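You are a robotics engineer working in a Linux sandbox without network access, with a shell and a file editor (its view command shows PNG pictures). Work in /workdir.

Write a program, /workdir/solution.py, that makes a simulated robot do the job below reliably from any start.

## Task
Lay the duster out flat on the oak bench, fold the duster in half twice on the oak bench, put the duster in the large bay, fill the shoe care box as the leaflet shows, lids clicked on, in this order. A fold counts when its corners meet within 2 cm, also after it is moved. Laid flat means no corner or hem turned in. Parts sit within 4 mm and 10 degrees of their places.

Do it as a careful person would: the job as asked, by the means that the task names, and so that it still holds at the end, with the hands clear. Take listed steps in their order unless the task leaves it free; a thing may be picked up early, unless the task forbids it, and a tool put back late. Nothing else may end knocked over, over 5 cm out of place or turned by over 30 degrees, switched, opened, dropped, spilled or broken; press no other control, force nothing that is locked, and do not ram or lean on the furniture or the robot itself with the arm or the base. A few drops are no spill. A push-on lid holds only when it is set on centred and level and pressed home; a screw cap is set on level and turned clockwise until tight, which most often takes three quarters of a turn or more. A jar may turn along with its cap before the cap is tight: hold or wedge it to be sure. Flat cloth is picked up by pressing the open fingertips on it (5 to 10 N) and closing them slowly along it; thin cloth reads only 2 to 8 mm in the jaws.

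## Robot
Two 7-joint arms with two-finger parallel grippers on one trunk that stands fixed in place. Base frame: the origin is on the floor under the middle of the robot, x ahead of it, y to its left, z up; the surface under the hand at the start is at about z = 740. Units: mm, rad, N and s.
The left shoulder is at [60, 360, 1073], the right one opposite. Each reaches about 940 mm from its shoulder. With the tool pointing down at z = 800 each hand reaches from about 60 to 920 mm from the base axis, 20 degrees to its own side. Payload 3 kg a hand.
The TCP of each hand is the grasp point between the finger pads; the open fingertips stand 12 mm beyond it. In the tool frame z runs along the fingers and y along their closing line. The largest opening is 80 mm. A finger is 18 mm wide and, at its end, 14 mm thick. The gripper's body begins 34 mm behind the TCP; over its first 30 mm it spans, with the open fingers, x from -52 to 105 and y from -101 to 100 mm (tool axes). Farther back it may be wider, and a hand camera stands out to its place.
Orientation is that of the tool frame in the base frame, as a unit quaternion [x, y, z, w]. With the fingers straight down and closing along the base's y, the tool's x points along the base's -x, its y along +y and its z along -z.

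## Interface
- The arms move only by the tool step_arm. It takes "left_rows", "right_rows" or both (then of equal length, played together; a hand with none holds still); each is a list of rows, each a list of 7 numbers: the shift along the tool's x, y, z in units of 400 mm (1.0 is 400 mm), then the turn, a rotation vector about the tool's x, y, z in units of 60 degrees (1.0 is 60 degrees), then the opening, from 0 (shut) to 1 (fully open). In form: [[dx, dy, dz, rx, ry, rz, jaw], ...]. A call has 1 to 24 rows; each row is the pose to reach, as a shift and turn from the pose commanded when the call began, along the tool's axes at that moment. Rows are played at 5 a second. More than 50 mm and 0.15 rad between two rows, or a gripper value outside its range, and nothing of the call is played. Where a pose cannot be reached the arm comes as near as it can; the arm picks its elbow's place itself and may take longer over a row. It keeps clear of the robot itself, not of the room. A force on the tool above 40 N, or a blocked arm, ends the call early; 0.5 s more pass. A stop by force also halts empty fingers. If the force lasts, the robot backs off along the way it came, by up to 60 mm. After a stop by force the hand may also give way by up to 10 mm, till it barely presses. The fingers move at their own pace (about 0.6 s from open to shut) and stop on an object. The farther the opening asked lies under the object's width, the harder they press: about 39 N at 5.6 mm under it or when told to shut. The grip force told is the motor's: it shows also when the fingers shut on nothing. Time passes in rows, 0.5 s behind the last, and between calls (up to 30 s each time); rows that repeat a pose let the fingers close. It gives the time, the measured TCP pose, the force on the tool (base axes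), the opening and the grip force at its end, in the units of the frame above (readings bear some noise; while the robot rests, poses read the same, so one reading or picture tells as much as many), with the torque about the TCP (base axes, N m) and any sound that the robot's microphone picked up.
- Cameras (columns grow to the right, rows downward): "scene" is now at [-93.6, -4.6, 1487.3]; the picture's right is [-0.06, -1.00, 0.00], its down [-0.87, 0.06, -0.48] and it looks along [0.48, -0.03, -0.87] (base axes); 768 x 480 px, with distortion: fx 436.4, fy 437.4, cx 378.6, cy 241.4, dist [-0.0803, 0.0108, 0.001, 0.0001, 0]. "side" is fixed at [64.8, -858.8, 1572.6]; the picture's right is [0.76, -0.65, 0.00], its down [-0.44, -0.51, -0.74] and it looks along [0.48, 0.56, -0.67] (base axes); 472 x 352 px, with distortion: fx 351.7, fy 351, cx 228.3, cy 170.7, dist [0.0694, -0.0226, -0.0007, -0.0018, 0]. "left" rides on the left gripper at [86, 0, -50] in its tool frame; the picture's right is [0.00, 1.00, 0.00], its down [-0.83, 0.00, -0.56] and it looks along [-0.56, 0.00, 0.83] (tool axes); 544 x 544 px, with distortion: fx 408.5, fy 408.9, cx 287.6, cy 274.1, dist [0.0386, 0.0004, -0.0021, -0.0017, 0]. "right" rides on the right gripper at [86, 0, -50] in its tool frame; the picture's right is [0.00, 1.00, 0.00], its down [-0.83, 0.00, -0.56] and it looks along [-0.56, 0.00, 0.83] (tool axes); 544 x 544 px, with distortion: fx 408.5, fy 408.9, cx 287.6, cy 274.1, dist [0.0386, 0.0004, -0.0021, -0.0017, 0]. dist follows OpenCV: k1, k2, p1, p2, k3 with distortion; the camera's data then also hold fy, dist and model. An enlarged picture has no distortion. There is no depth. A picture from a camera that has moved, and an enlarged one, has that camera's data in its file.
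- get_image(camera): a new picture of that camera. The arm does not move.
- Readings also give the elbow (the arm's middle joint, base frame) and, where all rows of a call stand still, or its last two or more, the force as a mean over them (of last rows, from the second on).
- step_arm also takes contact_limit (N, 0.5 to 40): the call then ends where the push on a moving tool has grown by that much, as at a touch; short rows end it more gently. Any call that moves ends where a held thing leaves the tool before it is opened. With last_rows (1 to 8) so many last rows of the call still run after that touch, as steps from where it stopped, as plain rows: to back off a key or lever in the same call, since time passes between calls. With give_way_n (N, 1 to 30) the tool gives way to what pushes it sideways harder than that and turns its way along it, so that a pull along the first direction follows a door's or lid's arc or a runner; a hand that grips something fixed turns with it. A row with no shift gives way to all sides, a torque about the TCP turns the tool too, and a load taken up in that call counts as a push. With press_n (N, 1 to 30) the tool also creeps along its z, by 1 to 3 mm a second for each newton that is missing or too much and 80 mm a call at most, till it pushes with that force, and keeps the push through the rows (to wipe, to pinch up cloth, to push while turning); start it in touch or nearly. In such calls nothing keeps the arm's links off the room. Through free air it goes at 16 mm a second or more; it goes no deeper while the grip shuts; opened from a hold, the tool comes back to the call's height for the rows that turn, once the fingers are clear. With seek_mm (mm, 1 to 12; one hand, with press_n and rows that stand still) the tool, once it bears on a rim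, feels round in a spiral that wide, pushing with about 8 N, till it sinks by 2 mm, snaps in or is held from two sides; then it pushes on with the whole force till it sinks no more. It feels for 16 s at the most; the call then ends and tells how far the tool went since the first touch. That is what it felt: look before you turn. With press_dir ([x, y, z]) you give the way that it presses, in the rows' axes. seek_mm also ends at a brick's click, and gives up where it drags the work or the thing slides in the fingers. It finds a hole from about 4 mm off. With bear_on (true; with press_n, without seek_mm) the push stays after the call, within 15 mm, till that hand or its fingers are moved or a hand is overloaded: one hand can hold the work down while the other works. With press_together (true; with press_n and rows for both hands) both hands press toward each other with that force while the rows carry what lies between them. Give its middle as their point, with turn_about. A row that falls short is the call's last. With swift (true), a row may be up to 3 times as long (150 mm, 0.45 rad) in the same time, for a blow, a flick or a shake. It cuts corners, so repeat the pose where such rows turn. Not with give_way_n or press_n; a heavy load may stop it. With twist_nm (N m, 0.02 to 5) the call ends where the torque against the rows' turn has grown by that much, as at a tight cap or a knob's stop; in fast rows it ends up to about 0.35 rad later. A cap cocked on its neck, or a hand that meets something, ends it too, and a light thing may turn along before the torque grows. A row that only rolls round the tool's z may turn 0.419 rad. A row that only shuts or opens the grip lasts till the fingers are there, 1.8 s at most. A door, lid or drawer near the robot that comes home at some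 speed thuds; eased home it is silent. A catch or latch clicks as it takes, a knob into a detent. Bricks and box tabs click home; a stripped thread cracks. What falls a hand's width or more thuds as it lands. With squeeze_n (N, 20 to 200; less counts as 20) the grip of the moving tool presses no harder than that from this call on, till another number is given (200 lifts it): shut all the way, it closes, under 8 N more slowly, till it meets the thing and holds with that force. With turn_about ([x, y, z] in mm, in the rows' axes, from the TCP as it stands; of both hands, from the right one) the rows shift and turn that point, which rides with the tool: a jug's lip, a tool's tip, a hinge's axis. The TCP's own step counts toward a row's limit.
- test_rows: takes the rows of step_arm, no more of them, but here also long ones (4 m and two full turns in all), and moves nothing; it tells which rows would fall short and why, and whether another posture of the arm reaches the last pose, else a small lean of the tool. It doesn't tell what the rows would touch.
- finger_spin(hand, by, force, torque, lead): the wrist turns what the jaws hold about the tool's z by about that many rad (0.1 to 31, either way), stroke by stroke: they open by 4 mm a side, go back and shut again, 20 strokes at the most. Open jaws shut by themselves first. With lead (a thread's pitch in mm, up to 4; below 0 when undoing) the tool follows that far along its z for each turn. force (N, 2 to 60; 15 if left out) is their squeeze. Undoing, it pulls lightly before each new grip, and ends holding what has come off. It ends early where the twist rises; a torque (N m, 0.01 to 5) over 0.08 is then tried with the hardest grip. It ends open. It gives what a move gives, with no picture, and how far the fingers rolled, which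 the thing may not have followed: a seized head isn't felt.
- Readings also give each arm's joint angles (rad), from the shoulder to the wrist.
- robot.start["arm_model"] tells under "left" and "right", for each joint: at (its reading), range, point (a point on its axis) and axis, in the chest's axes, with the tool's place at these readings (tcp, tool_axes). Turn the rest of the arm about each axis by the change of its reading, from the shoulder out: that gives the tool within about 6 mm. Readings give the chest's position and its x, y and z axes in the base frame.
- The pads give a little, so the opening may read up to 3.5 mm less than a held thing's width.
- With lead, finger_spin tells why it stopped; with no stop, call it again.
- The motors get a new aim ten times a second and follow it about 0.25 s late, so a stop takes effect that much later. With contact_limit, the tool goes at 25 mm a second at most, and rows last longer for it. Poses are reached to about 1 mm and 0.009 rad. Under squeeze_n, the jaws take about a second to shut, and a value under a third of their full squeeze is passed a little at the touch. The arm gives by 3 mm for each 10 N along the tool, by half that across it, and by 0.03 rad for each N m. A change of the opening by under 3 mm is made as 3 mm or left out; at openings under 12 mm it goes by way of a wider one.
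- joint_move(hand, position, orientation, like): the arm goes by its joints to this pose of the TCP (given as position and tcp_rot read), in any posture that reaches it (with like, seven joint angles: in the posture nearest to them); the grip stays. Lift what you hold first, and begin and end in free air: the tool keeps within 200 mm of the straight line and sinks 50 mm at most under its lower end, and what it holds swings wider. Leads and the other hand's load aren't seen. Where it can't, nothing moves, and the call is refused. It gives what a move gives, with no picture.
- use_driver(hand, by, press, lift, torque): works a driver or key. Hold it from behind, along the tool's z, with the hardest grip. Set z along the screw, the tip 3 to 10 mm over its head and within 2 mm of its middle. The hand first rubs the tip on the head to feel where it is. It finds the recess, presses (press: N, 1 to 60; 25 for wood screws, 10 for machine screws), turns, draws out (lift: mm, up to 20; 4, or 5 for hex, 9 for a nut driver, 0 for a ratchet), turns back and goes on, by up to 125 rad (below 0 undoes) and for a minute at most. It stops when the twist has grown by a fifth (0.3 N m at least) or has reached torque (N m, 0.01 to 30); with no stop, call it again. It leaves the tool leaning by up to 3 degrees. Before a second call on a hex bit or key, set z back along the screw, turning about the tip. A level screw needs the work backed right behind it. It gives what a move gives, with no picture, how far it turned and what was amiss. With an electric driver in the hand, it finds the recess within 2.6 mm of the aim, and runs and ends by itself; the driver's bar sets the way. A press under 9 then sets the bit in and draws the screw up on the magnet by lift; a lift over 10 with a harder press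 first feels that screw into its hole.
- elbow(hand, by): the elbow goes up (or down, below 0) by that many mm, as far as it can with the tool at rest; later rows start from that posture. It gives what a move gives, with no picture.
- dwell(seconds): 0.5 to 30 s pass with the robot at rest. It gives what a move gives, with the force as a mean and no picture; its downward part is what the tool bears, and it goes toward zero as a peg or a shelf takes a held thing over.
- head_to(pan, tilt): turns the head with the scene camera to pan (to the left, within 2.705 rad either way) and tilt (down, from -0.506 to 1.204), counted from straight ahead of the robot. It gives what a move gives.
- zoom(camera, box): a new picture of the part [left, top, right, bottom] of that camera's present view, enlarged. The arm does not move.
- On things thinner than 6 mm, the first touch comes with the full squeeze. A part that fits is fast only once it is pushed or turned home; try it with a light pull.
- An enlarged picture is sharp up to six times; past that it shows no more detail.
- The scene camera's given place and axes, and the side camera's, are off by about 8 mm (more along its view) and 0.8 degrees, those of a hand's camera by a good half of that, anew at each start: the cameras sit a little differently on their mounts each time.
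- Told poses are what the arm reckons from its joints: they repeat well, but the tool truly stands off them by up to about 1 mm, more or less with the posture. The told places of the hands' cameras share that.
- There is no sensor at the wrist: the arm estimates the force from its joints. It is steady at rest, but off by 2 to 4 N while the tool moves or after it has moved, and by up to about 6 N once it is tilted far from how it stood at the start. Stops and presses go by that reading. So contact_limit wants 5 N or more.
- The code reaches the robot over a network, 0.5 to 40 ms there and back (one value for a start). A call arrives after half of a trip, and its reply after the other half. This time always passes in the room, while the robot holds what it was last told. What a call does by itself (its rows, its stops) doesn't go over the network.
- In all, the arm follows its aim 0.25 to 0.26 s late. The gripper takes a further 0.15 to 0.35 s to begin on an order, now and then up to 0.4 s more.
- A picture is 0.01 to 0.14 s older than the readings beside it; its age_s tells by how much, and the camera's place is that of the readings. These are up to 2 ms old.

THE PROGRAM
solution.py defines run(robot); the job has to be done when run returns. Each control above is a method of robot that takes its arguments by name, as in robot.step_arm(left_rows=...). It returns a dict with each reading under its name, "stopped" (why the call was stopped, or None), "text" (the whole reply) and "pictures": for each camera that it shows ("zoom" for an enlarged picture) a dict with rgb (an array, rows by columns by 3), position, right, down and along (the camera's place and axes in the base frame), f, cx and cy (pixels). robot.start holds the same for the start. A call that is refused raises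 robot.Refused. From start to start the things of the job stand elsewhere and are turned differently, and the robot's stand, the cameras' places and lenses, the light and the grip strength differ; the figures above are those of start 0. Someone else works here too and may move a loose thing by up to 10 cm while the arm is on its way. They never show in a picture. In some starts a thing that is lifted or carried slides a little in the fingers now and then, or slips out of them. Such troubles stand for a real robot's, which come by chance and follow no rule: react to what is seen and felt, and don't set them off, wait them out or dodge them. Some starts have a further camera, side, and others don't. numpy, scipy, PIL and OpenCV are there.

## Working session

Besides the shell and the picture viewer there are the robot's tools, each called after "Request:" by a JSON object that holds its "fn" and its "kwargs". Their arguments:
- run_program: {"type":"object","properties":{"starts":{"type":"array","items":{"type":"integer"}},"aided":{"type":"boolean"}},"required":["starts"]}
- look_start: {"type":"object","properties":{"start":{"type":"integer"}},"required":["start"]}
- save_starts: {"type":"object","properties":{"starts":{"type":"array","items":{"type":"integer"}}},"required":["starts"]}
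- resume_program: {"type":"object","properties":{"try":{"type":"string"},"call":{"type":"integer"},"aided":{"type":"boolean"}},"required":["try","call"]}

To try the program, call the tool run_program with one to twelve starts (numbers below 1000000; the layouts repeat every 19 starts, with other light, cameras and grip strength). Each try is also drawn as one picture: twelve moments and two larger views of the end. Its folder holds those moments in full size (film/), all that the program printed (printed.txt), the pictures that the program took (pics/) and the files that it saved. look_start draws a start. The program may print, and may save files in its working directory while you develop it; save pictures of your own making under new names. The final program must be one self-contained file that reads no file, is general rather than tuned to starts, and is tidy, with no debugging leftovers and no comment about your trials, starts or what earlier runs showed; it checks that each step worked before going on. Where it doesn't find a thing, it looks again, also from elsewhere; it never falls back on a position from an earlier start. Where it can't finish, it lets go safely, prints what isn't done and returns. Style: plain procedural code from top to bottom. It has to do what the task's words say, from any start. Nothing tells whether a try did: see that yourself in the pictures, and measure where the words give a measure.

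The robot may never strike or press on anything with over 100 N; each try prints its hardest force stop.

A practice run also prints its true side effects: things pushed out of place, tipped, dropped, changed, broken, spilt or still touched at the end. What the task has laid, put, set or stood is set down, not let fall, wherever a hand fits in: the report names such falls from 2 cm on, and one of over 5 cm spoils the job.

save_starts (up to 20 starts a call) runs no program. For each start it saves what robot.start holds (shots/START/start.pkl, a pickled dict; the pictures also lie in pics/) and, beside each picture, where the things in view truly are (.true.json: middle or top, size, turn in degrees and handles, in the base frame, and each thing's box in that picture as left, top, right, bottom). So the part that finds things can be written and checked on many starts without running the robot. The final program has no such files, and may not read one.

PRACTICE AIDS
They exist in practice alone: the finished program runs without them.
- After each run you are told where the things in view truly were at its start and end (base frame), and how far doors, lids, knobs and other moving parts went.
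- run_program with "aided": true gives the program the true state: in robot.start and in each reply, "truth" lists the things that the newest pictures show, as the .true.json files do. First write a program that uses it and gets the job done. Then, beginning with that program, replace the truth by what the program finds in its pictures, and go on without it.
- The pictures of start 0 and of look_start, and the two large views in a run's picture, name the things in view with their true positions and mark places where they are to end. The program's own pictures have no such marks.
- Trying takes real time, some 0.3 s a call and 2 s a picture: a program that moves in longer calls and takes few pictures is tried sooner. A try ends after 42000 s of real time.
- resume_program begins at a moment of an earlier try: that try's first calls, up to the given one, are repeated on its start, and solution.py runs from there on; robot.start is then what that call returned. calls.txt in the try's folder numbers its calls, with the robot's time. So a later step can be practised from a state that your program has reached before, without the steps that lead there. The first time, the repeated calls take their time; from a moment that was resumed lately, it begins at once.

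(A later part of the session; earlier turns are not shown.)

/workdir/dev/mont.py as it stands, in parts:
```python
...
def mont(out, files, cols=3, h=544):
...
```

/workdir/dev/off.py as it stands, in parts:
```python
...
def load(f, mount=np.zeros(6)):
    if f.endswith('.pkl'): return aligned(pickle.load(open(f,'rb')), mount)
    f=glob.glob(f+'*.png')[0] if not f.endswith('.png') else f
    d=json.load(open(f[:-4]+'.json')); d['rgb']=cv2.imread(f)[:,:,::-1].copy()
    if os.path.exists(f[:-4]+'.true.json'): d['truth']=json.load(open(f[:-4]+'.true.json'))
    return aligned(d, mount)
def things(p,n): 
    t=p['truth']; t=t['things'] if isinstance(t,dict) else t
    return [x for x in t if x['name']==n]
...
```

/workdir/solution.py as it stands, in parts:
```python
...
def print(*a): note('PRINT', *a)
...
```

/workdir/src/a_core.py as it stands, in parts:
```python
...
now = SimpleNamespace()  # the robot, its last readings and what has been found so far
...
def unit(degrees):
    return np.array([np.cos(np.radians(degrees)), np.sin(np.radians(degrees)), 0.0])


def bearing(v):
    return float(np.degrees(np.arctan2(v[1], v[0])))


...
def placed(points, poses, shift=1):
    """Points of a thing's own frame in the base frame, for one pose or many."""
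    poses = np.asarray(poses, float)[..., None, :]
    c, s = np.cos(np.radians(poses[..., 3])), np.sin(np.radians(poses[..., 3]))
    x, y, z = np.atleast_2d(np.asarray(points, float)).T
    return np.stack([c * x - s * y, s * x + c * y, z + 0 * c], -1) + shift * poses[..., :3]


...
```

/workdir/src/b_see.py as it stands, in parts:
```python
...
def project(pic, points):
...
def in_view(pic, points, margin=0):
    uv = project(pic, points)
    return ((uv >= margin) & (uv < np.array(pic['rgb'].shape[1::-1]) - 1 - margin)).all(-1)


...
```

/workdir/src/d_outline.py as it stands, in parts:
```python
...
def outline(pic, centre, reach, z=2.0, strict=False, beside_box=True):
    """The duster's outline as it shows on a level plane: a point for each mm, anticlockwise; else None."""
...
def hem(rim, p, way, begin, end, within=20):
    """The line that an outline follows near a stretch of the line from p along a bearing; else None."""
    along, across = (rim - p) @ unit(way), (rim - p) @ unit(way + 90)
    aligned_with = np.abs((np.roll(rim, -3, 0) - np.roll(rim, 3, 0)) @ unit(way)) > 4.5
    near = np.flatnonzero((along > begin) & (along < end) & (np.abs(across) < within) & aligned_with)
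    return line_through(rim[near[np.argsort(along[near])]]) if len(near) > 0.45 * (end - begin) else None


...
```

```bash
cd /workdir; f=$(ls runs/065_start418/solution.py); sed -n '/^def stroke_out/,/^def take_near/p;/    grips = {hand: position/,/    park/p' $f | cut -c1-170; for d in runs/065_start*; do echo ${d: -3} $(grep -E ' F |FOLD1' $d/log.txt | cut -d' ' -f2- | cut -c1-60 | head -5); done
```

```text
def stroke_out(hand, other, p, way):
    """Strokes the curl that a grip at p has left in the hem flat toward a bearing, while the other hand pins both layers."""
    ahead, inward = unit(way), way - 90 * SIDE[hand]
    pin = p + 116 * unit(inward) - 55 * ahead
    ways = {other: [(at(position(other), BENCH + 65), None, None), (at(pin, BENCH + 65), facing(inward + 180, 10), 60)]}
    if apart(position(hand), p) > 60:
        ways[hand] = [(at(position(hand), BENCH + 65), None, None), (at(p - 2 * ahead, BENCH + 65), facing(inward), 36)]
    travel(ways)
    go({one: [(at(way[-1][0], BENCH + 19), None, None)] for one, way in ways.items()}, step=25)
    stay([other], 4, press_n=8, bear_on=True)
    note('pin', other, position(other)[2], force(other)[2])
    stay([hand], 2 if has_cloth(hand) else 1, 36)
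    move(hand, at(p + 54 * ahead - 3 * unit(inward), BENCH + 18), step=10)
    note_fold('wiped', hand, p)
    stay([hand], 4, press_n=7)


def fold_forward(flat):
    """Folds the near half onto the far one and gives the strip's outline."""
    for deeper in (0, 1, 2):
        near_right, far_right, far_left, near_left = flat.corners
        way = bearing(near_left - near_right) - 90
        corners, ahead = {'left': near_left, 'right': near_right}, unit(way)
        inward = {hand: way - 90 * SIDE[hand] for hand in HANDS}
        travel({hand: [(at(p + 25 * ahead, BENCH + 140), facing(inward[hand]), 40)] for hand, p in corners.items()})
        corners = {hand: corner_seen(hand, p, (way, inward[hand])) for hand, p in corners.items()}
        if all(p is not None for p in corners.values()) and pinch(
                {hand: (p + (12 + deeper) * ahead + 15 * unit(inward[hand]), facing(inward[hand])) for hand, p in corners.items()}):
            break
        park(*HANDS)
        flat = folded_as(DUSTER, DUSTER, 4) or flat
    else:
        raise Stuck("the duster's hem could not be picked up")

    def arc(corners, share):
        middle, across = (corners['left'] + corners['right']) / 2, unit(bearing(corners['left'] - corners['right']))
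        ends = {hand: middle + (SIDE[hand] * half + 1) * across - 34 * unit(bearing(across) - 90) for hand in HANDS}
        return {hand: [(at(start[hand] * (1 - t) + end * t, BENCH + 15 + 6 * t + 105 * abs(np.sin(np.pi * t)) ** 0.9), None, None)
                       for t in share] for hand, end in ends.items()}

    # The pinch has drawn the whole duster nearer, so its far corners are looked at again on the way.
    start = {hand: position(hand) for hand in HANDS}
    half = apart(*start.values()) / 2 + 1.5
    corners = {'left': far_left - 17 * ahead, 'right': far_right - 17 * ahead}
    carry(arc(corners, np.arange(1, 14) / 16))
    for hand, p in corners.items():
        seen = corner_seen(hand, p, (way + 180, inward[hand]), 3, 35)
        note('guess', hand, None if seen is None else p - seen)
        corners[hand] = p if seen is None or apart(p, seen) > 25 else seen
    carry(arc(corners, np.arange(14, 17) / 16))

    grips = {hand: position(hand) for hand in HANDS}
    grips = {hand: position(hand) for hand in HANDS}
    note_fold('arc', 'left', grips['left']); note_fold('arc', 'right', grips['right'])
    note_fold('arc', 'left', grips['left']); note_fold('arc', 'right', grips['right'])
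    stay(HANDS if variant() % 2 else ['right'], 2, 36)
    stay(HANDS if variant() % 2 else ['right'], 2, 36)
    go({hand: [(grips[hand] + (28 if variant() % 2 else 0.1) * ahead - UP, None, None)] for hand in HANDS}, step=10)
    go({hand: [(grips[hand] + (28 if variant() % 2 else 0.1) * ahead - UP, None, None)] for hand in HANDS}, step=10)
    note_fold('open', 'left', grips['left']); note_fold('open', 'right', grips['right'])
    note_fold('open', 'left', grips['left']); note_fold('open', 'right', grips['right'])
    stroke_out('left', 'right', grips['left'], way)
    stroke_out('left', 'right', grips['left'], way)
    stroke_out('right', 'left', grips['right'], way)
    stroke_out('right', 'left', grips['right'], way)
    park(*HANDS)
    park(*HANDS)
    now.duster = now.duster + 55 * ahead
    strip = folded_as(DUSTER / 2 - 2, DUSTER, 5)
    if strip is None:
        raise Stuck('the first fold is not even')
    return strip


def slide_duster(shape, goal, heading, turn):
    """Slides and turns the folded duster on the bench under the right hand's fingertips."""
    travel({'right': [(at(shape.middle, BENCH + 110), facing(heading), 80)]})
    move('right', at(shape.middle, BENCH + 23), step=30)
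    stay(['right'], 5, press_n=7)
    note('slide from', position('right')[2], force('right')[2], turn)
    p, rows = position('right'), min(20, int(max(abs(turn) / 6, apart(shape.middle, goal) / 18)) + 2)
    play({'right': [(p + at(goal - shape.middle, 0) * t, facing(heading + turn * min(1, t / 0.85)), 80)
                    for t in np.linspace(0, 1, rows + 1)]}, press_n=7)
    rise(['right'], 70)
    park('right')
    now.duster = goal


def turn_strip(strip):
    """Turns the strip so that it points away from the robot, with its fold on the left, where both hands have room."""
    off, heading, goal = strip.yaw + 90, 175, work_place() - [125, 0, 0]
    for _ in range(4):
        slide_duster(strip, goal, heading, -off)
        strip = folded_as(DUSTER, DUSTER / 2 - 2, 5)
        if strip is None:
            raise Stuck('the first fold has come apart')
        off, heading, goal[1] = strip.yaw, strip.yaw + 90, max(goal[1], -75)
        if abs(off) < 8 and abs(strip.middle[0] - goal[0]) < 40 and abs(strip.middle[1] - goal[1]) < 15 + 25 * (goal[1] > -50):
            break
    return strip


def fold_middle(strip):
    """Lifts the strip by its middle, so that its halves hang together, and draws them over the bench's edge onto it."""
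    note('M', 'true-est', (np.mean(true_things('duster')[0]['own_corners'], 0) - strip.middle)[0])
    way, width = strip.yaw, strip.sides[1::2].mean()
    middle = strip.middle + (width / 2 - 72) * unit(way - 90)
    touch_down({hand: (middle + 52.5 * unit(way + 90 * SIDE[hand]), facing(way - 90 * SIDE[hand], 10)) for hand in HANDS}, 80, 19)

    # The fingers raise a tall pleat while they press, and shut on it only when they are off the bench.
    stay(HANDS, 6, press_n=8)
    note('pressing', [(position(hand)[2], force(hand)[2]) for hand in HANDS])
    play({hand: [(position(hand), now.turn[hand], jaw) for jaw in (80, 13)] for hand in HANDS}, press_n=8, squeeze_n=60)
    go({hand: [(at(position(hand), BENCH + 28), None, max(13, opening(hand)))] for hand in HANDS})
    stay(HANDS, 2, 0, squeeze_n=60)
    if not pinched(HANDS):
        raise Stuck("the duster's middle could not be picked up")
    half = apart(position('left'), position('right')) / 2
    x, y, _ = (position('left') + position('right')) / 2

    def held_at(x, y, z, way=0.0):
        return {hand: (p, drawn_back(p, facing(way - 90 * SIDE[hand], 10)), None)
                for hand in HANDS for p in [at([x, y, 0] + half * unit(way + 90 * SIDE[hand]), BENCH + z)]}

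    lane = max(y, -75)
    carry(together(held_at(x, y, 90, way), held_at(x, y, 175, way), held_at(now.edge - 28, lane, 175)), 25)
    note_hand('right', 'hang'); note([opening(hand) for hand in HANDS])
    way = ((-28, 95), (0, 78), (60, 65), (185, 45), (220, 28))
    carry(together(*(held_at(now.edge + x, lane, z) for x, z in way)), 18)
    let_fall(HANDS, 36)
    go({hand: [(position(hand) + [0, 30 * SIDE[hand], 40], None, 80)] for hand in HANDS})
    park(*HANDS)
    now.duster = np.array([now.edge + 175, lane, BENCH])
    return packet_seen(180)


def fold_twice(flat):
    return fold_middle(turn_strip(fold_forward(flat)))


def packet_seen(yaw):
    packet = folded_as(DUSTER / 2, DUSTER / 2 + 2, 8, yaw)
    if packet is None:
        raise Stuck('the duster does not lie folded in four')
    return packet


def beside_bay(packet, distance):
    """Slides the folded duster to a distance from the bay's middle, its fold toward it; gives its outline there."""
    for _ in range(4):
        bay, yaw = placed(BAY, now.box)[0], now.box[3] + 90
        way = next((way for way in yaw + np.arange(20) if (bay + distance * unit(way))[0] + 76 * np.abs(unit(way)).sum()
                    < now.leaflet[0] - 12), yaw + 20)
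        if apart(packet.middle, bay + distance * unit(way)) < 14 and abs(way - packet.yaw) < 7:
            break
        slide_duster(packet, bay + distance * unit(way), 25 - (way - packet.yaw) / 2, way - packet.yaw)
        packet = packet_seen(way)
    return packet


def take_by_fold(packet):
    """Pinches the crest of the second fold without pressing on it; tells whether both its layers are held."""
    crest, way = (packet.corners[0] + packet.corners[3]) / 2, packet.yaw
    for deeper, thinnest in ((0, 0.6), (3, 0.6), (6, 0.6)):
        travel({'right': [(at(crest, BENCH + 120), facing(way - 90), 30)]})
        pic = picture('right')
        note_keep('r', pic)
        rim = outline(pic, crest, 110, 8, strict=True)
        line = None if rim is None else hem(rim, crest, way + 90, -45, 45)
        if line is None:
            break
        note('spine', crossing(line, (crest, unit(way))) - crest, bearing(line[1]) - way - 90)
        crest = crossing(line, (crest, unit(way)))
        touch_down({'right': (crest + (8 + deeper) * unit(way), rolled(facing(way - 90), way + 180, 3))}, 30 + 2 * deeper, 20 - deeper * 0.7)
        stay(['right'], 2, 0, squeeze_n=60)
        if pinched(['right'], thinnest):
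            return True
    park('right')
    return False


def stow_duster(packet):
    """Draws the folded duster by its fold over the wall of the large bay and lays it inside."""
    for _ in range(3):
        packet = beside_bay(packet, 222)
        if take_by_fold(packet):
            break
        packet = packet_seen(packet.yaw)
    else:
        raise Stuck('the folded duster could not be picked up')

    def over_bay(y, z, share):
        way = now.box[3] + 90 + share * (packet.yaw - now.box[3] - 90)
        return at(placed(BAY, now.box)[0] + y * unit(way), BENCH + z), facing(way - 90), None

    carry({'right': [(at(position('right') - 10 * unit(packet.yaw), BENCH + 50), facing(packet.yaw - 90), None),
                     over_bay(105, 75, 1)]}, 22)
    if place_seen(picture('right'), now.box) is None:
        now.box = max((now.box, 0.3), spot_box(close_up(now.box, 260), now.box, 220), key=lambda found: found[1])[0]
        note('box moved', now.box)
    carry({'right': [over_bay(*point) for point in ((50, 75, 1), (5, 57, 0.7), (-46, 41, 0.3), (-66, 29, 0))]}, 22)
    let_fall(['right'], 30)
    park('right')
    _dev.yaw = now.box[3] + 90
    find_box()
    if not duster_in_bay():
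        raise Stuck('the duster does not lie inside the bay')


# ---------------------------------------------------------------- handling the parts

def obstacles(but):
    """Points on the leaflet's face, on the rims of the tray and the box, and on the tops of all parts but one."""
    points = [now.tray, placed(BOX_RIM[:, :3], now.box)]
    points += [stroke((z / 2, -212, z), (z / 2, 212, z), 60)[:, :3] + now.leaflet for z in range(10, 200, 15)]
    for name, pose in [*now.parts.items(), *((name, home(name)) for name in now.stowed)]:
        if name != but:
            rim = frame(-60, 60, -19, 19, 0, 20) if name[0] == 'brush' else ring(PARTS[name[0]].width / 2 + 0.5, 0)
            points.append(placed(rim[:, :3], pose))
    return np.vstack(points)


def clearance(p, turn, jaw, points):
    """How far the fingers and the gripper's body stay from points on the tops of things."""
    x, y, z = turn.inv().apply(points - p).T
    blocks = ((-9, 9, jaw / 2, jaw / 2 + 14, 12), (-11, 11, jaw / 2, jaw / 2 + 22, -10), (-52, 105, 0, 101, -34))
    return min(np.max([x0 - x, x - x1, y0 - abs(y), abs(y) - y1, z - z1], axis=0).min() for x0, x1, y0, y1, z1 in blocks)


def grip_point(kind, pose, shift):
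    return pose[:3] + shift * unit(pose[3]) + (12 - PARTS[kind].depth) * UP


def free_grip(hand, name, pose, pitches=(0,)):
    """A heading, a pitch and a shift along the part with which a hand has room to hold a part at this pose."""
    kind, points = name[0], obstacles(name)
    least = float(np.degrees(np.arcsin(np.clip((apart(pose, SHOULDER[hand]) - 765) / 200, 0, 0.55))))
    best = bearing(pose[:3] - SHOULDER[hand]) if least > 0 else 25.0 * (hand == 'right')
    if PARTS[kind].period:
        shifts = (0, -10, 10, -20, 20) if kind == 'brush' else (0,)
        best, options = 50, [(wrap(pose[3] + turn), 0, shift) for turn in (0, 180) for shift in shifts]
    else:
        options = [(best + turn, pitch, 0) for pitch in np.maximum(pitches, least)
                   for turn in range(-75, 76, 5) if abs(turn) <= 35 or pitch < 5]

    def merit(option):
        room = clearance(grip_point(kind, pose, option[2]), facing(*option[:2]), PARTS[kind].jaw, points)
        return min(room, 12) + 0.1 * min(room, 25) - 0.01 * abs(option[0] - best) - 0.1 * (option[1] + abs(option[2]))

    note('grip', hand, name, max(options, key=merit), merit(max(options, key=merit)))
    return max(options, key=merit)


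def part_seen(pic, kind, pose, reach, least, rise=0):
    """A part's pose in a hand camera's picture, or None if it is not near the guess."""
    pose = np.r_[pose[:3], bearing(pose[:3] - pic['at']) if kind == 'dauber' else pose[3]]
    found, score = fit(pic, PARTS[kind].edges, pose, (reach, reach, rise, min(6, PARTS[kind].period)))
    note('seen', kind, reach, rise, 'score', score, 'moved', found - pose, truth(kind, found))
    if score < least + 0.05 or np.abs(found - pose)[:3].max() > 6 or kind[0] == 'f': note_keep('q', dict(pic, guess=pose, kind=kind))
    return found if score > least else None


def place_seen(pic, pose):
    """Where a hand camera's picture shows a place in the box, or None if the box is not where it was."""
    edges = box_edges()
    edges = edges[in_view(pic, placed(edges[:, :3], now.box), 10)] - [*from_box(pose[:3])[:2], 0, 0, 0, 0]
    if len(edges) < 20:
        return None
    found, score = fit(pic, edges, [*pose[:2], BENCH, now.box[3]], (5, 5, 0, 2))
    note('place', len(edges), 'score', score, 'moved', found - [*pose[:2], BENCH, now.box[3]], truth_box(pose, found))
    if score < 0.3: note_keep('b', dict(pic, box=now.box))
    return np.r_[found[:2], pose[2], pose[3] + found[3] - now.box[3]] if score > 0.22 else None


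def holds(hand, kind):
    return now.jaw[hand] == 0 and abs(opening(hand) - PARTS[kind].width) < 3.5


def let_go(hand, jaw):
    stay([hand], 3, jaw)
    go({hand: [(position(hand) + 25 * UP, None, None), (position(hand) + 85 * UP, None, None)]}, step=30)


def relay():
    """The place on the bench where one hand stands a part for the other."""
    return at([min(600, now.leaflet[0] - 140), work_place()[1]], BENCH)


def pick(hand, name, heading, pitch, shift):
    """Grips a part and gives the middle of its top in the tool's frame; None if the part was not there."""
    kind, pose = name[0], now.parts[name]
< truncated lines 292-387 >
... kind == 'brush' else ():
        if gap > 3:
            rise(['right'], 5)
            gap = lowered(p + shift * unit(heading_of('right')))
    if gap > 3 and kind != 'brush':
        stay(['right'], 3, press_n=9, seek_mm=4, press_dir=rotation('right').inv().apply(-UP).tolist())
        note('sought', position('right') - p, force('right'))
        gap = position('right')[2] - p[2]
        gap = lowered(at(position('right'), p[2])) if gap > 1 else gap
    return gap < 3


def seat(name, offset, heading, pitch):
    """Puts the part that the right hand has gripped in its place in the box; tells whether it sits there."""
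    kind, goal = name[0], home(name)
    before = goal[:3] - 60 * unit(now.box[3])

    # The hand stops a little beyond the place, so that its camera sees both the part and the place.
    if not bring('right', name, offset, [before, goal[:3] + 35 * (pitch < 15) * unit(heading)], facing(heading, pitch)):
        return False
    pic = picture('right')
    goal = place_seen(pic, goal)

    # A round part is centred between the fingers, so where it shows there tells how far the camera errs sideways.
    if kind in ('tin', 'lid'):
        held = part_seen(pic, kind, np.r_[position('right') + rotation('right').apply(offset), 0], 4, 0.4, 3)
        now.sideways += [] if held is None else [rotation('right').inv().apply(held[:3] - position('right'))[1]]
    if goal is not None:
        turn = facing(goal[3] if kind == 'brush' else heading, pitch)
        p = goal[:3] - turn.apply([offset[0], np.median(now.sideways or [0]), offset[2]])
        move('right', at(p, position('right')[2]), turn)
        note_aim(name, offset)
        if pushed_home(kind, p):
            let_go('right', PARTS[kind].width + (5 if kind in ('tin', 'lid') else 10))
            now.parts[name] = goal
            return part_seen(picture('right'), kind, goal, 4, 0.28) is not None
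    if holds('right', kind):
        bring('right', name, offset, [before], now.turn['right'])
    return False


def pass_on(hand, name):
    """Takes a part from where it stands to the relay, or with the right hand into the box; tells whether that worked."""
    heading, pitch = now.box[3] + (90 if name[0] == 'brush' else 36), 0
    if hand == 'right' and name[0] == 'dauber':
        heading, pitch, _ = free_grip(hand, name, home(name), (0, 10, 20, 30))
    grip = free_grip(hand, name, now.parts[name], [pitch])
    offset = pick(hand, name, *grip)
    if offset is None:
        return False
    if hand == 'left' or grip[1] != pitch:
        return set_down(hand, name, offset, now.turn[hand])
    if not seat(name, offset, heading, pitch):
        set_down(hand, name, offset, now.turn[hand])
        return False
    del now.parts[name]
    now.stowed.append(name)
    park(hand)
    return True


def fill(name):
    """Gets a part into the box: the left hand brings it over from the tray, the right one takes it on."""
    for _ in range(12):
        if name in now.parts and nearer_hand(name) == 'right':
            find_box()
        if not (pass_on(nearer_hand(name), name) if name in now.parts else stand_up(name[1])):
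            look_around()
        if name in now.stowed:
            return
    raise Stuck('the %s %s does not go into its place' % name[::-1])


def out_of_place():
    """The parts that do not show in their places in the box."""
    find_box()
    missing = list(now.stowed)
    for pic in views(now.box, 200):
        note_keep('e', pic); note('final', [(name, round(fit(pic, PARTS[name[0]].edges, home(name), (3, 3, 0, 2))[1], 2)) for name in missing])
        missing = [name for name in missing if ('lid', name[1]) not in now.stowed or name[0] != 'tin']
        missing = [name for name in missing if part_seen(pic, name[0], home(name), 3, 0.25) is None]
        if not missing:
            break
    return missing


# ---------------------------------------------------------------- the job

def get_bearings():
    for pan, tilt in ((0.0, 0.9), (0.08, 0.85), (-0.08, 0.95)):
        now.mount = {camera: np.zeros(6) for camera in (*HANDS, 'scene')}
        try:
            return survey(pan, tilt)
        except Stuck as trouble:
            note('survey', trouble)
            last = trouble
    raise last


def stand_clear():
    """Lowers what a hand still holds till it bears on something, lets go and takes the hands away."""
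    for hand in HANDS:
        if now.jaw[hand] == 0 and opening(hand) > 0.6:
            move(hand, at(position(hand), BENCH + 25), step=5, contact_limit=6)
        stay([hand], 3, min(80, opening(hand) + 16))
    for hand in HANDS:
        move(hand, at(position(hand), max(position(hand)[2], BENCH + 200)))
        move(hand, [520, 380 * SIDE[hand], BENCH + 340], facing(0))


def run(robot):
    now.robot, now.reading, now.stowed, now.sideways = robot, robot.start, [], []
    now.turn, now.jaw = {hand: rotation(hand) for hand in HANDS}, {hand: opening(hand) for hand in HANDS}
    names = [(kind, colour) for kind in ('tin', 'lid') for colour in COLOURS]
    names += [('brush', 'brown'), ('dauber', 'cream'), ('dauber', 'black')]
    left_to_do = ['laying the duster flat', 'folding it', 'putting it in the bay'] + ['the %s %s' % name[::-1] for name in names]
    try:
        get_bearings()
        note('edge', now.edge, now.leaflet, work_place(), 'VARIANT', variant()); note_save()
        flat = spread_duster()
        left_to_do.pop(0); note_save()
        packet = fold_twice(flat)
        left_to_do.pop(0); note_save()
        stow_duster(packet)
        left_to_do.pop(0); note_save()
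        for name in names:
            note('=====', name)
            fill(name)
            left_to_do.pop(0); note_save()
        left_to_do += ['the %s %s' % name[::-1] for name in out_of_place()]
        left_to_do += [] if duster_in_bay() else ['putting the duster in the bay']
    except (Stuck, robot.Refused) as trouble:
        print('Stopped:', trouble)
    stand_clear()
    print('Not done: ' + ', '.join(left_to_do) if left_to_do else 'All done.')


import os, re, sys, time, json, pickle, traceback
_log = open('log.txt', 'w')
_t0 = time.time()
NAME = {'tin': 'polish tin', 'lid': 'polish lid', 'brush': 'shining brush', 'dauber': 'polish dauber', 'fallen dauber': 'polish dauber'}
def _fmt(x):
    if isinstance(x, np.ndarray): x = x.tolist()
    if isinstance(x, (float, np.floating)): return ('%.2f' if abs(x) < 1 else '%.1f') % x
    if isinstance(x, (list, tuple)): return '[' + ','.join(_fmt(v) for v in x) + ']'
    return str(x)
def note(*a):
    _log.write('%d|%.0f ' % (_dev.calls, _dev.time) + ' '.join(_fmt(x) for x in a) + '\n'); _log.flush()
_dev = SimpleNamespace(calls=0, time=0, truth=[], pics=0)
def startno():
    m = re.search(r'start(\d+)', os.getcwd())
    return int(m.group(1)) if m else int(os.environ.get('MOCK', 0))
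def true_things(name): return [x for x in _dev.truth if x['name'] == NAME.get(name, name)]
def truth(kind, near):
    t = true_things(kind)
    if not t: return ''
    t = min(t, key=lambda x: apart(x['centre'], near))
    return 'true-est ' + _fmt([t['centre'][0] - near[0], t['centre'][1] - near[1], t['foot_top_z'][1] - near[2]]) + ' tilt %s' % t['tilt']
def truth_box(pose, found):
    t = true_things('shoe care box')
    if not t: return ''
    p = placed(from_box(pose[:3]), [*t[0]['centre'][:2], BENCH, wrap(t[0]['yaw'] + 90, now.box[3], 180)])[0]
    return 'true-est ' + _fmt((p - found[:3])[:2])
class _Wrap:
    def __init__(s, robot): s._r = robot; s.start = robot.start; s.Refused = robot.Refused
    def __getattr__(s, name):
        def call(**kw):
            r = getattr(s._r, name)(**kw); _dev.calls += 1; _dev.time = r.get('time', _dev.time)
            if r.get('pictures'):
                _dev.pics += 1
                t = r.get('truth'); _dev.truth = (t['things'] if isinstance(t, dict) else t) or []
            elif name != 'test_rows':
                extra = [l for l in r['text'].split('\n') if l and not l.startswith(('left_', 'right_', 'time', 'chest', 'head', 'left joints', 'right joints', 'stops so 
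                if extra: note('  TEXT', ' / '.join(e[:230] for e in extra))
            return r
        return call
def note_save():
    pickle.dump({k: v for k, v in vars(now).items() if k not in ('robot', 'reading')}, open('state_%03d.pkl' % _dev.calls, 'wb'))
def _load(robot, f):
    vars(now).update(pickle.load(open('/workdir/runs/' + f, 'rb'))); now.robot, now.reading = robot, robot.start
def _begin(robot):
    now.robot, now.reading, now.stowed, now.sideways = robot, robot.start, [], []
    now.turn = {hand: rotation(hand) for hand in HANDS}; now.jaw = {hand: 80 for hand in HANDS}
    now.mount = {camera: np.zeros(6) for camera in ('left', 'right', 'scene')}
def note_keep(name, pic):
    d = {k: v for k, v in pic.items() if isinstance(k, str)}; d['truth'] = _dev.truth
    pickle.dump(d, open('my_%03d%s.pkl' % (_dev.calls, name), 'wb'))
def note_corner(tag, p):
    d = true_things('duster')
    if not d: return note('corner', tag, p)
    c = np.array(d[0]['own_corners']); near = [i for i in range(4) if apart(c[i], p) < 40]
    note('corner', tag, p, 'true-est', ['c%d' % i + _fmt((c[i] - p).round().astype(int)) for i in near])
def _layers(d):
    c = np.array(d[0]['own_corners'], float)
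    return c[[1, 2, 3, 0]]   # top, bottom, second, third
def _cloth():
    d = true_things('duster')
    if not d: return ''
    c = np.array(d[0]['own_corners']); pairs = [(i, j) for i in range(4) for j in range(i)]
    far = max(np.linalg.norm(c[i] - c[j]) for i, j in pairs); flat = max(apart(c[i], c[j]) for i, j in pairs); l = _layers(d)
    m = [1, -_dev.side, 1]
    if far < 80: return 'SPREAD %.0f/%.0f' % (far, flat) + _fmt((placed(l[:3] - l[3], [0, 0, 0, -_dev.yaw]) * m).round().astype(int)) + ' z%d' % l[3][2]
    if d[0]['lies_open'] < 0.6 and apart(c[0], c[1]) < 70: return 'FOLD1 L' + _fmt(placed(c[1] - c[0], [0, 0, 0, -_dev.yaw])[0].round().astype(int)) + ' R' + _fmt(placed(
    return 'OPEN %s ' % d[0]['lies_open'] + _fmt(c.astype(int))
_dev.yaw = 0; _dev.side = 1
def note_sheet(s):
    if s is not None: _dev.yaw = s.yaw
    note(_cloth(), s and (s.sides.round().astype(int), round(s.stray), round(s.yaw)))
def note_cloth(tag):
    note_keep('d', close_up(now.duster, 240)); note(tag, _cloth())
def note_hand(hand, tag):
    note_keep(hand[0], picture(hand)); d = true_things('duster')
    if d:
        c = np.array(d[0]['own_corners']); p = at(position(hand), BENCH)
        c = _layers(d); note(tag, ['TB23'[i] + _fmt(((c[i] - p) * [-1, 1, 1]).round().astype(int)) for i in (0, 3, 2, 1) if apart(c[i], p) < 185])
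def note_fold(tag, hand, p):
    note_keep(hand[0], picture(hand)); d = true_things('duster')
    if d:
        c = np.array(d[0]['own_corners']); i, j = (1, 0) if hand == 'left' else (2, 3)
        note('F', tag, hand, 'top', (c[i] - at(p, BENCH)).round().astype(int), 'bottom', (c[j] - at(p, BENCH)).round().astype(int))
def note_drop(hand, name, way):
    if (hand, *name) in _dev.drop:
        _dev.drop.remove((hand, *name)); p = at(position(hand), way[0][0][2]); share = 0.45 + 0.1 * (variant() % 5)
        a, b = p + (way[0][0] - p) * share, p + (way[0][0] - p) * (share + 0.2)
        go({hand: [(p, None, None), (a, None, None), (b, None, 40)]}, step=25); note('DROP', hand, name); way[:] = [(b, now.turn[hand], None)]
def note_aim(name, offset):
    if not _dev.truth: return
    note_keep('a', picture('right')); t, b = true_things(name[0]), true_things('shoe care box')
    if not t or not b: return
    t = min(t, key=lambda x: np.linalg.norm(np.array(x['centre']) - position('right')))
    g = placed(from_box(home(name)[:3]), [*b[0]['centre'][:2], BENCH, wrap(b[0]['yaw'] + 90, now.box[3], 180)])[0]
    top = position('right') + rotation('right').apply(offset)
    note('AIM', name[0], placed([t['centre'][0] - g[0], t['centre'][1] - g[1], t['foot_top_z'][1] - top[2]], [0, 0, 0, -heading_of('right')])[0], 'tilt', t['tilt'], 'side
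_dev.drop = []
def variant(): return STARTS.index(startno()) if startno() in globals().get('STARTS', []) else 0
_run = globals().get('run')
def print(*a): note('PRINT', *a)
def run(robot):
    try: (globals().get('main') or _run)(_Wrap(robot))
    except Exception:
        note(traceback.format_exc())
    note('END real', time.time() - _t0)
STARTS = [418, 419, 420, 421, 422, 423, 424, 425, 427, 429, 430, 433]
def main(robot):
    try:
        note('clock', time.time() % 100000)
        _begin(robot); get_bearings()
        stow_duster(fold_twice(spread_duster()))
    except Stuck as e: note('PRINT Stopped', e)
418 F arc left top [0,8,9] bottom [48,14,1] F arc right top [0,-11,24] bottom [21,-18,1] F open left top [0,8,8] bottom [47,17,1] F open right top [16,-7,18] bottom [19,-16,1] F wiped left top [39,9,19] bottom [53,12,1]
419 F arc left top [-1,12,8] bottom [40,7,1] F arc right top [0,-12,19] bottom [37,-16,1] F open left top [16,13,19] bottom [40,7,1] F open right top [37,-9,3] bottom [37,-16,1] F wiped left top [31,13,3] bottom [40,7,1]
420 F arc left top [0,10,9] bottom [39,6,1] F arc right top [0,-12,24] bottom [30,-16,1] F open left top [0,10,8] bottom [40,6,1] F open right top [19,-10,29] bottom [31,-14,1] F wiped left top [33,9,5] bottom [40,7,1]
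421 F arc left top [0,11,10] bottom [41,5,1] F arc right top [0,-13,23] bottom [30,-17,1] F open left top [18,10,17] bottom [41,5,1] F open right top [32,-13,2] bottom [31,-17,1] F wiped left top [30,11,5] bottom [41,5,1]
422 F arc left top [0,11,10] bottom [39,6,1] F arc right top [1,-11,26] bottom [32,-13,1] F open left top [0,12,8] bottom [39,7,1] F open right top [19,-5,29] bottom [33,-11,1] F wiped left top [32,12,4] bottom [39,7,1]
423 F arc left top [0,12,9] bottom [37,7,1] F arc right top [1,-9,26] bottom [29,-12,1] F open left top [14,13,19] bottom [37,8,1] F open right top [31,-8,3] bottom [31,-9,1] F wiped left top [32,14,4] bottom [38,8,1]
424 F arc left top [1,11,9] bottom [40,7,1] F arc right top [0,-13,20] bottom [41,-10,1] F open left top [1,11,7] bottom [40,7,1] F open right top [17,-12,28] bottom [41,-10,1] F wiped left top [32,13,5] bottom [40,9,1]
425 F arc left top [0,11,9] bottom [41,6,1] F arc right top [0,-11,23] bottom [28,-19,1] F open left top [18,11,16] bottom [41,6,1] F open right top [27,-15,4] bottom [29,-17,1] F wiped left top [29,10,4] bottom [41,5,1]
427 F arc left top [36,-275,1] bottom [2,-280,8] F arc right top [50,276,5] bottom [-3,276,9] F open left top [34,-274,1] bottom [10,-267,23] F open right top [53,276,5] bottom [-2,276,8] F wiped left top [36,-273,1] bottom [20,-269,19]
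429
430 F arc left top [0,9,8] bottom [36,8,3] F arc right top [0,-9,24] bottom [31,-9,1] F open left top [0,9,7] bottom [36,8,3] F open right top [20,-2,31] bottom [33,-5,1] F wiped left top [32,10,5] bottom [36,9,1]
433 F arc left top [0,12,8] bottom [39,10,1] F arc right top [0,-14,22] bottom [27,-12,1] F open left top [15,11,18] bottom [39,10,1] F open right top [17,-14,7] bottom [28,-12,1]
```

```bash
cd /workdir; for d in runs/058_start*; do echo ${d: -3} $(grep -oE 'SPREAD [0-9]+/[0-9]+\[\[[^ ]*|pinched \[\[right,[^ ]*' $d/log.txt | sed 's/SPREAD //; s/pinched.*,/p/' | uniq | cut -c1-50); done | cut -c1-260; python3 - <<'EOF'
import re
t=open('/workdir/runs/058_start285/solution.py').read()
i=t.index('def square_packet'); print(t[i:t.index('\ndef ',i+5)])
EOF
```

```text
285 p2.4]] 21/21[[-6,-11,1],[-9,-18,-2],[-10,-17,0]] p3.6]] 20/20[[-5,-12,0],[-7,-19,-2],[-8,-18,0]] 20/20[[-6,-11,0],[-9,-18,-2],[-9,-17,0]] p2.9]] 16/16[[-3,-11,-1],[-3,-15,-3],[-5,-15,-1]]
286 p2.6]] 15/15[[-9,-12,-1],[-8,-10,-4],[-3,-8,-2]] p0.00]] p2.1]] 41/40[[-35,-21,-6],[-6,-12,-6],[-1,-10,-3]] 42/41[[-35,-23,-6],[-6,-11,-6],[-1,-9,-3]] p2.1]] 49/48[[-38,-30,-6],[-5,-16,-6],[0,-13,-2]]
287 p2.4]] 21/21[[-2,-8,0],[-12,-13,-2],[-14,-16,-1]] p3.3]] 18/18[[-3,-8,0],[-9,-12,-2],[-9,-15,0]] 18/18[[-2,-9,1],[-9,-14,-2],[-11,-14,0]] p2.6]] p3.5]] 14/14[[-1,-6,-1],[-3,-11,-5],[-6,-12,-2]]
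288 p2.5]] 25/25[[-20,-15,-3],[-8,-5,-3],[-4,-6,-2]] p0.00]] 25/25[[-20,-15,-3],[-8,-5,-3],[-4,-6,-2]] 25/25[[-20,-16,-3],[-8,-4,-3],[-5,-6,-2]] p0.00]] 25/25[[-20,-16,-3],[-8,-4,-3],[-5,-6,-2]] p0.00]] 25/25[[-20,-16,-3],[-8,-4,-3],[-5,-6,-2]] p0.00]] 25/25[[
289 p2.3]] 40/40[[-11,-21,2],[-26,-30,0],[-19,-29,1]] p3.1]] 37/37[[-12,-24,3],[-13,-35,-1],[-7,-33,1]] p2.0]] 52/52[[-35,-39,-1],[-1,-38,-4],[0,-37,-1]]
290 p2.5]] p2.0]] p2.2]] 21/9[[3,-1,1],[5,7,3],[7,4,19]] p2.0]] 21/7[[3,-1,1],[4,6,3],[1,5,20]] 21/8[[4,0,1],[5,6,3],[3,6,20]] p2.0]] 20/9[[1,-2,1],[0,5,5],[-3,5,19]]
291 p2.6]] 19/18[[-1,-6,0],[-13,-13,-3],[-3,-9,-1]] p3.2]] 19/18[[-1,-6,0],[-13,-13,-3],[-3,-9,-1]] 18/18[[-1,-7,0],[-13,-13,-3],[-2,-9,-1]] p3.2]] 11/10[[0,-6,-1],[-3,-10,-4],[-2,-9,-2]]
292 p2.4]] 17/16[[-6,-9,3],[-7,8,-1],[-5,4,0]] p1.8]] p2.4]] 16/15[[-14,-5,4],[-4,2,-3],[-1,-1,-2]] 17/16[[-15,-7,4],[-4,2,-3],[-1,0,-2]] p0.00]] 17/16[[-14,-8,3],[-4,2,-3],[-1,-1,-2]] p0.00]] 16/16[[-13,-8,3],[-4,2,-3],[0,-1,-2]] p0.00]] 16/16[[-13,-8,3],[-4,
294 p2.5]] 28/28[[-9,-2,2],[-7,26,0],[-5,14,1]] p3.1]] 49/49[[-26,-17,0],[1,24,0],[2,12,2]] 48/48[[-25,-17,0],[1,24,0],[2,11,2]]
296 p2.5]] 23/22[[-13,-18,4],[-11,-13,-2],[-4,-9,-2]] p0.00]] 23/22[[-13,-18,4],[-11,-13,-2],[-4,-9,-2]] 22/21[[-13,-16,5],[-11,-13,-2],[-3,-10,-2]] 21/21[[-13,-16,4],[-11,-12,-2],[-4,-8,-2]] p0.00]] 21/21[[-13,-16,4],[-11,-12,-2],[-4,-8,-2]] p0.00]] 21/21[[-1
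297 p2.2]]
300 p2.4]] 23/23[[-14,-8,0],[-22,5,0],[-22,4,2]] p2.0]] 30/30[[-26,-13,0],[-23,4,0],[-22,3,2]] 28/28[[-25,-13,0],[-22,3,0],[-21,3,2]] p2.0]] 35/35[[-30,-18,0],[-22,-1,0],[-23,-1,1]]
def square_packet(packet):
    """Draws the folded duster along the bench by the crest of its fold, which evens its layers; gives its outline."""
    if take_by_fold(packet):
        p, out = position('right'), -unit(packet.yaw)
        carry({'right': [(at(p + x * out, BENCH + z), facing(packet.yaw - 90), None)
                         for x, z in ((10, 50), (42, 75), (75, 72), (110, 48), (140, 22))]}, 22)
        let_fall(['right'], 30)
        park('right')
        now.duster = now.duster + 140 * out
    return packet_seen(packet.yaw)
```

```bash
cd /workdir; cat > tmp/t5.py <<'EOF'
exec(open('/workdir/dev/off.py').read())
raw = lambda f: pickle.load(open(f,'rb'))
def tcp(p):
    R=np.array([p['right'],p['down'],p['along']],float).T
    C=np.array([[0,1,0],[-0.83,0,-0.56],[-0.56,0,0.83]]).T
    T=R@np.linalg.inv(C); return np.array(p['position'])-T@[86,0,-50]
rows=[]; ims=[]
for d in sorted(sum([glob.glob('runs/%s_start*'%r) for r in sys.argv[1:]],[])):
    t=open(d+'/log.txt').read()
    m=re.search(r'(\d+)\|\d+ F open left',t); h=re.search(r'hang \[T(\[.*?\]),3(\[.*?\]),2(\[.*?\]),B(\[.*?\])',t)
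    if not m or not h: continue
    now.box=np.array(json.loads(re.search(r'found (\[.*?\])',t).group(1)))
    n=int(m.group(1)); fs=[f for f in sorted(glob.glob(d+'/my_*[lr].pkl')) if int(f[-8:-5])<=n+1][-6:]
    P=[raw(f) for f in fs]; C=[np.array(things(p,'duster')[0]['own_corners'],float) for p in P]
    pm=re.findall(r'pinched \[\[left,(\[.*?\]),([\d.]+)\],\[right,(\[.*?\]),([\d.]+)',t[:m.start()])[-1]
    g=[np.array(json.loads(pm[0])),np.array(json.loads(pm[2]))]
    way=bearing(g[0]-g[1])-90; R=lambda v: placed(v,[0,0,0,-way])[0]
    f=[json.loads(x) for x in re.findall(r'FOLD1 L(\[.*?\]) R(\[.*?\])',t)[-1]]
    H=np.array([json.loads(x) for x in h.groups()])
    row=[int(d[-3:]),*f[0][:2],*f[1][:2],H[0,2]-H[1,2],H[3,2]-H[2,2]]
    for k,(near,far,s) in enumerate(((1,0,1),(2,3,-1))):
        e=tcp(P[4+k])-28*unit(way)
        for pic,c,ref,w in ((P[k],C[k][near],g[k],way),(P[2+k],C[2+k][far],e,way+180)):
            rim=outline(pic,c,150,strict=True); rim=rim[in_view(pic,rim,6)]
            row+=list(R(c-ref)[:2])
            for ww,ax in ((w,1),(way-90*s,0)):
                for a,b in ((3,35),(20,55),(45,80),(70,105)):
                    l=hem(rim,c,ww,a,b,16)
                    row.append(np.nan if l is None else R(l[0]-ref)[ax])
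            if len(ims)<6 and pic is P[2+k]:
                im=pic['rgb'][:,:,::-1].copy()
                for u in project(pic,rim): cv2.circle(im,(int(u[0]),int(u[1])),0,(255,0,0),1)
                ims.append(im)
    rows.append(row)
np.save('tmp/rows5.npy',np.array(rows,float)); mont('tmp/m.png',ims,3,450)
r=np.array(rows,float)
for i,nm in enumerate(['Lnear','Lfar','Rnear','Rfar']):
    b=r[:,7+10*i:17+10*i]; print(nm,'n',(~np.isnan(b)).sum(0),'\n   med',np.nanmedian(b,0).round(1),'\n   sd ',np.nanstd(b,0).round(1))
EOF
python3 tmp/t5.py 066 067 068 069 070 2>&1 | grep -v Warn
```

```text
Lnear n [44 44 44 44 44 33 33 33 35 42] 
   med [ -9.   14.5  15.   15.3  16.1  16.4 -11.6 -12.8 -13.1 -13.9] 
   sd  [85.8  2.5  2.9  3.   2.6  1.3  0.8  0.5 45.3 83.1]
Lfar n [44 44 34 44 44 44 33 33 33 33] 
   med [30.9  8.7 12.1 11.5 12.4 12.  29.  28.1 27.2 27.8] 
   sd  [3.8 3.2 2.3 3.6 2.4 2.5 2.7 2.6 2.4 2.6]
Rnear n [44 44 44 44 44 33 33 33 33 37] 
   med [-10.7 -17.3 -15.6 -15.1 -14.6 -14.7 -11.7 -12.1 -13.1 -13.7] 
   sd  [88.4  5.4  2.8  3.4  4.5  1.2  1.   0.8  0.8 64.1]
Rfar n [44 44 41 44 44 38 34 34 34 33] 
   med [ 27.9 -14.2 -14.3 -17.2 -18.6 -19.4  29.1  30.1  29.4  28.9] 
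   sd  [4.  3.3 4.6 5.3 3.  2.4 2.7 2.9 3.1 3.1]
```

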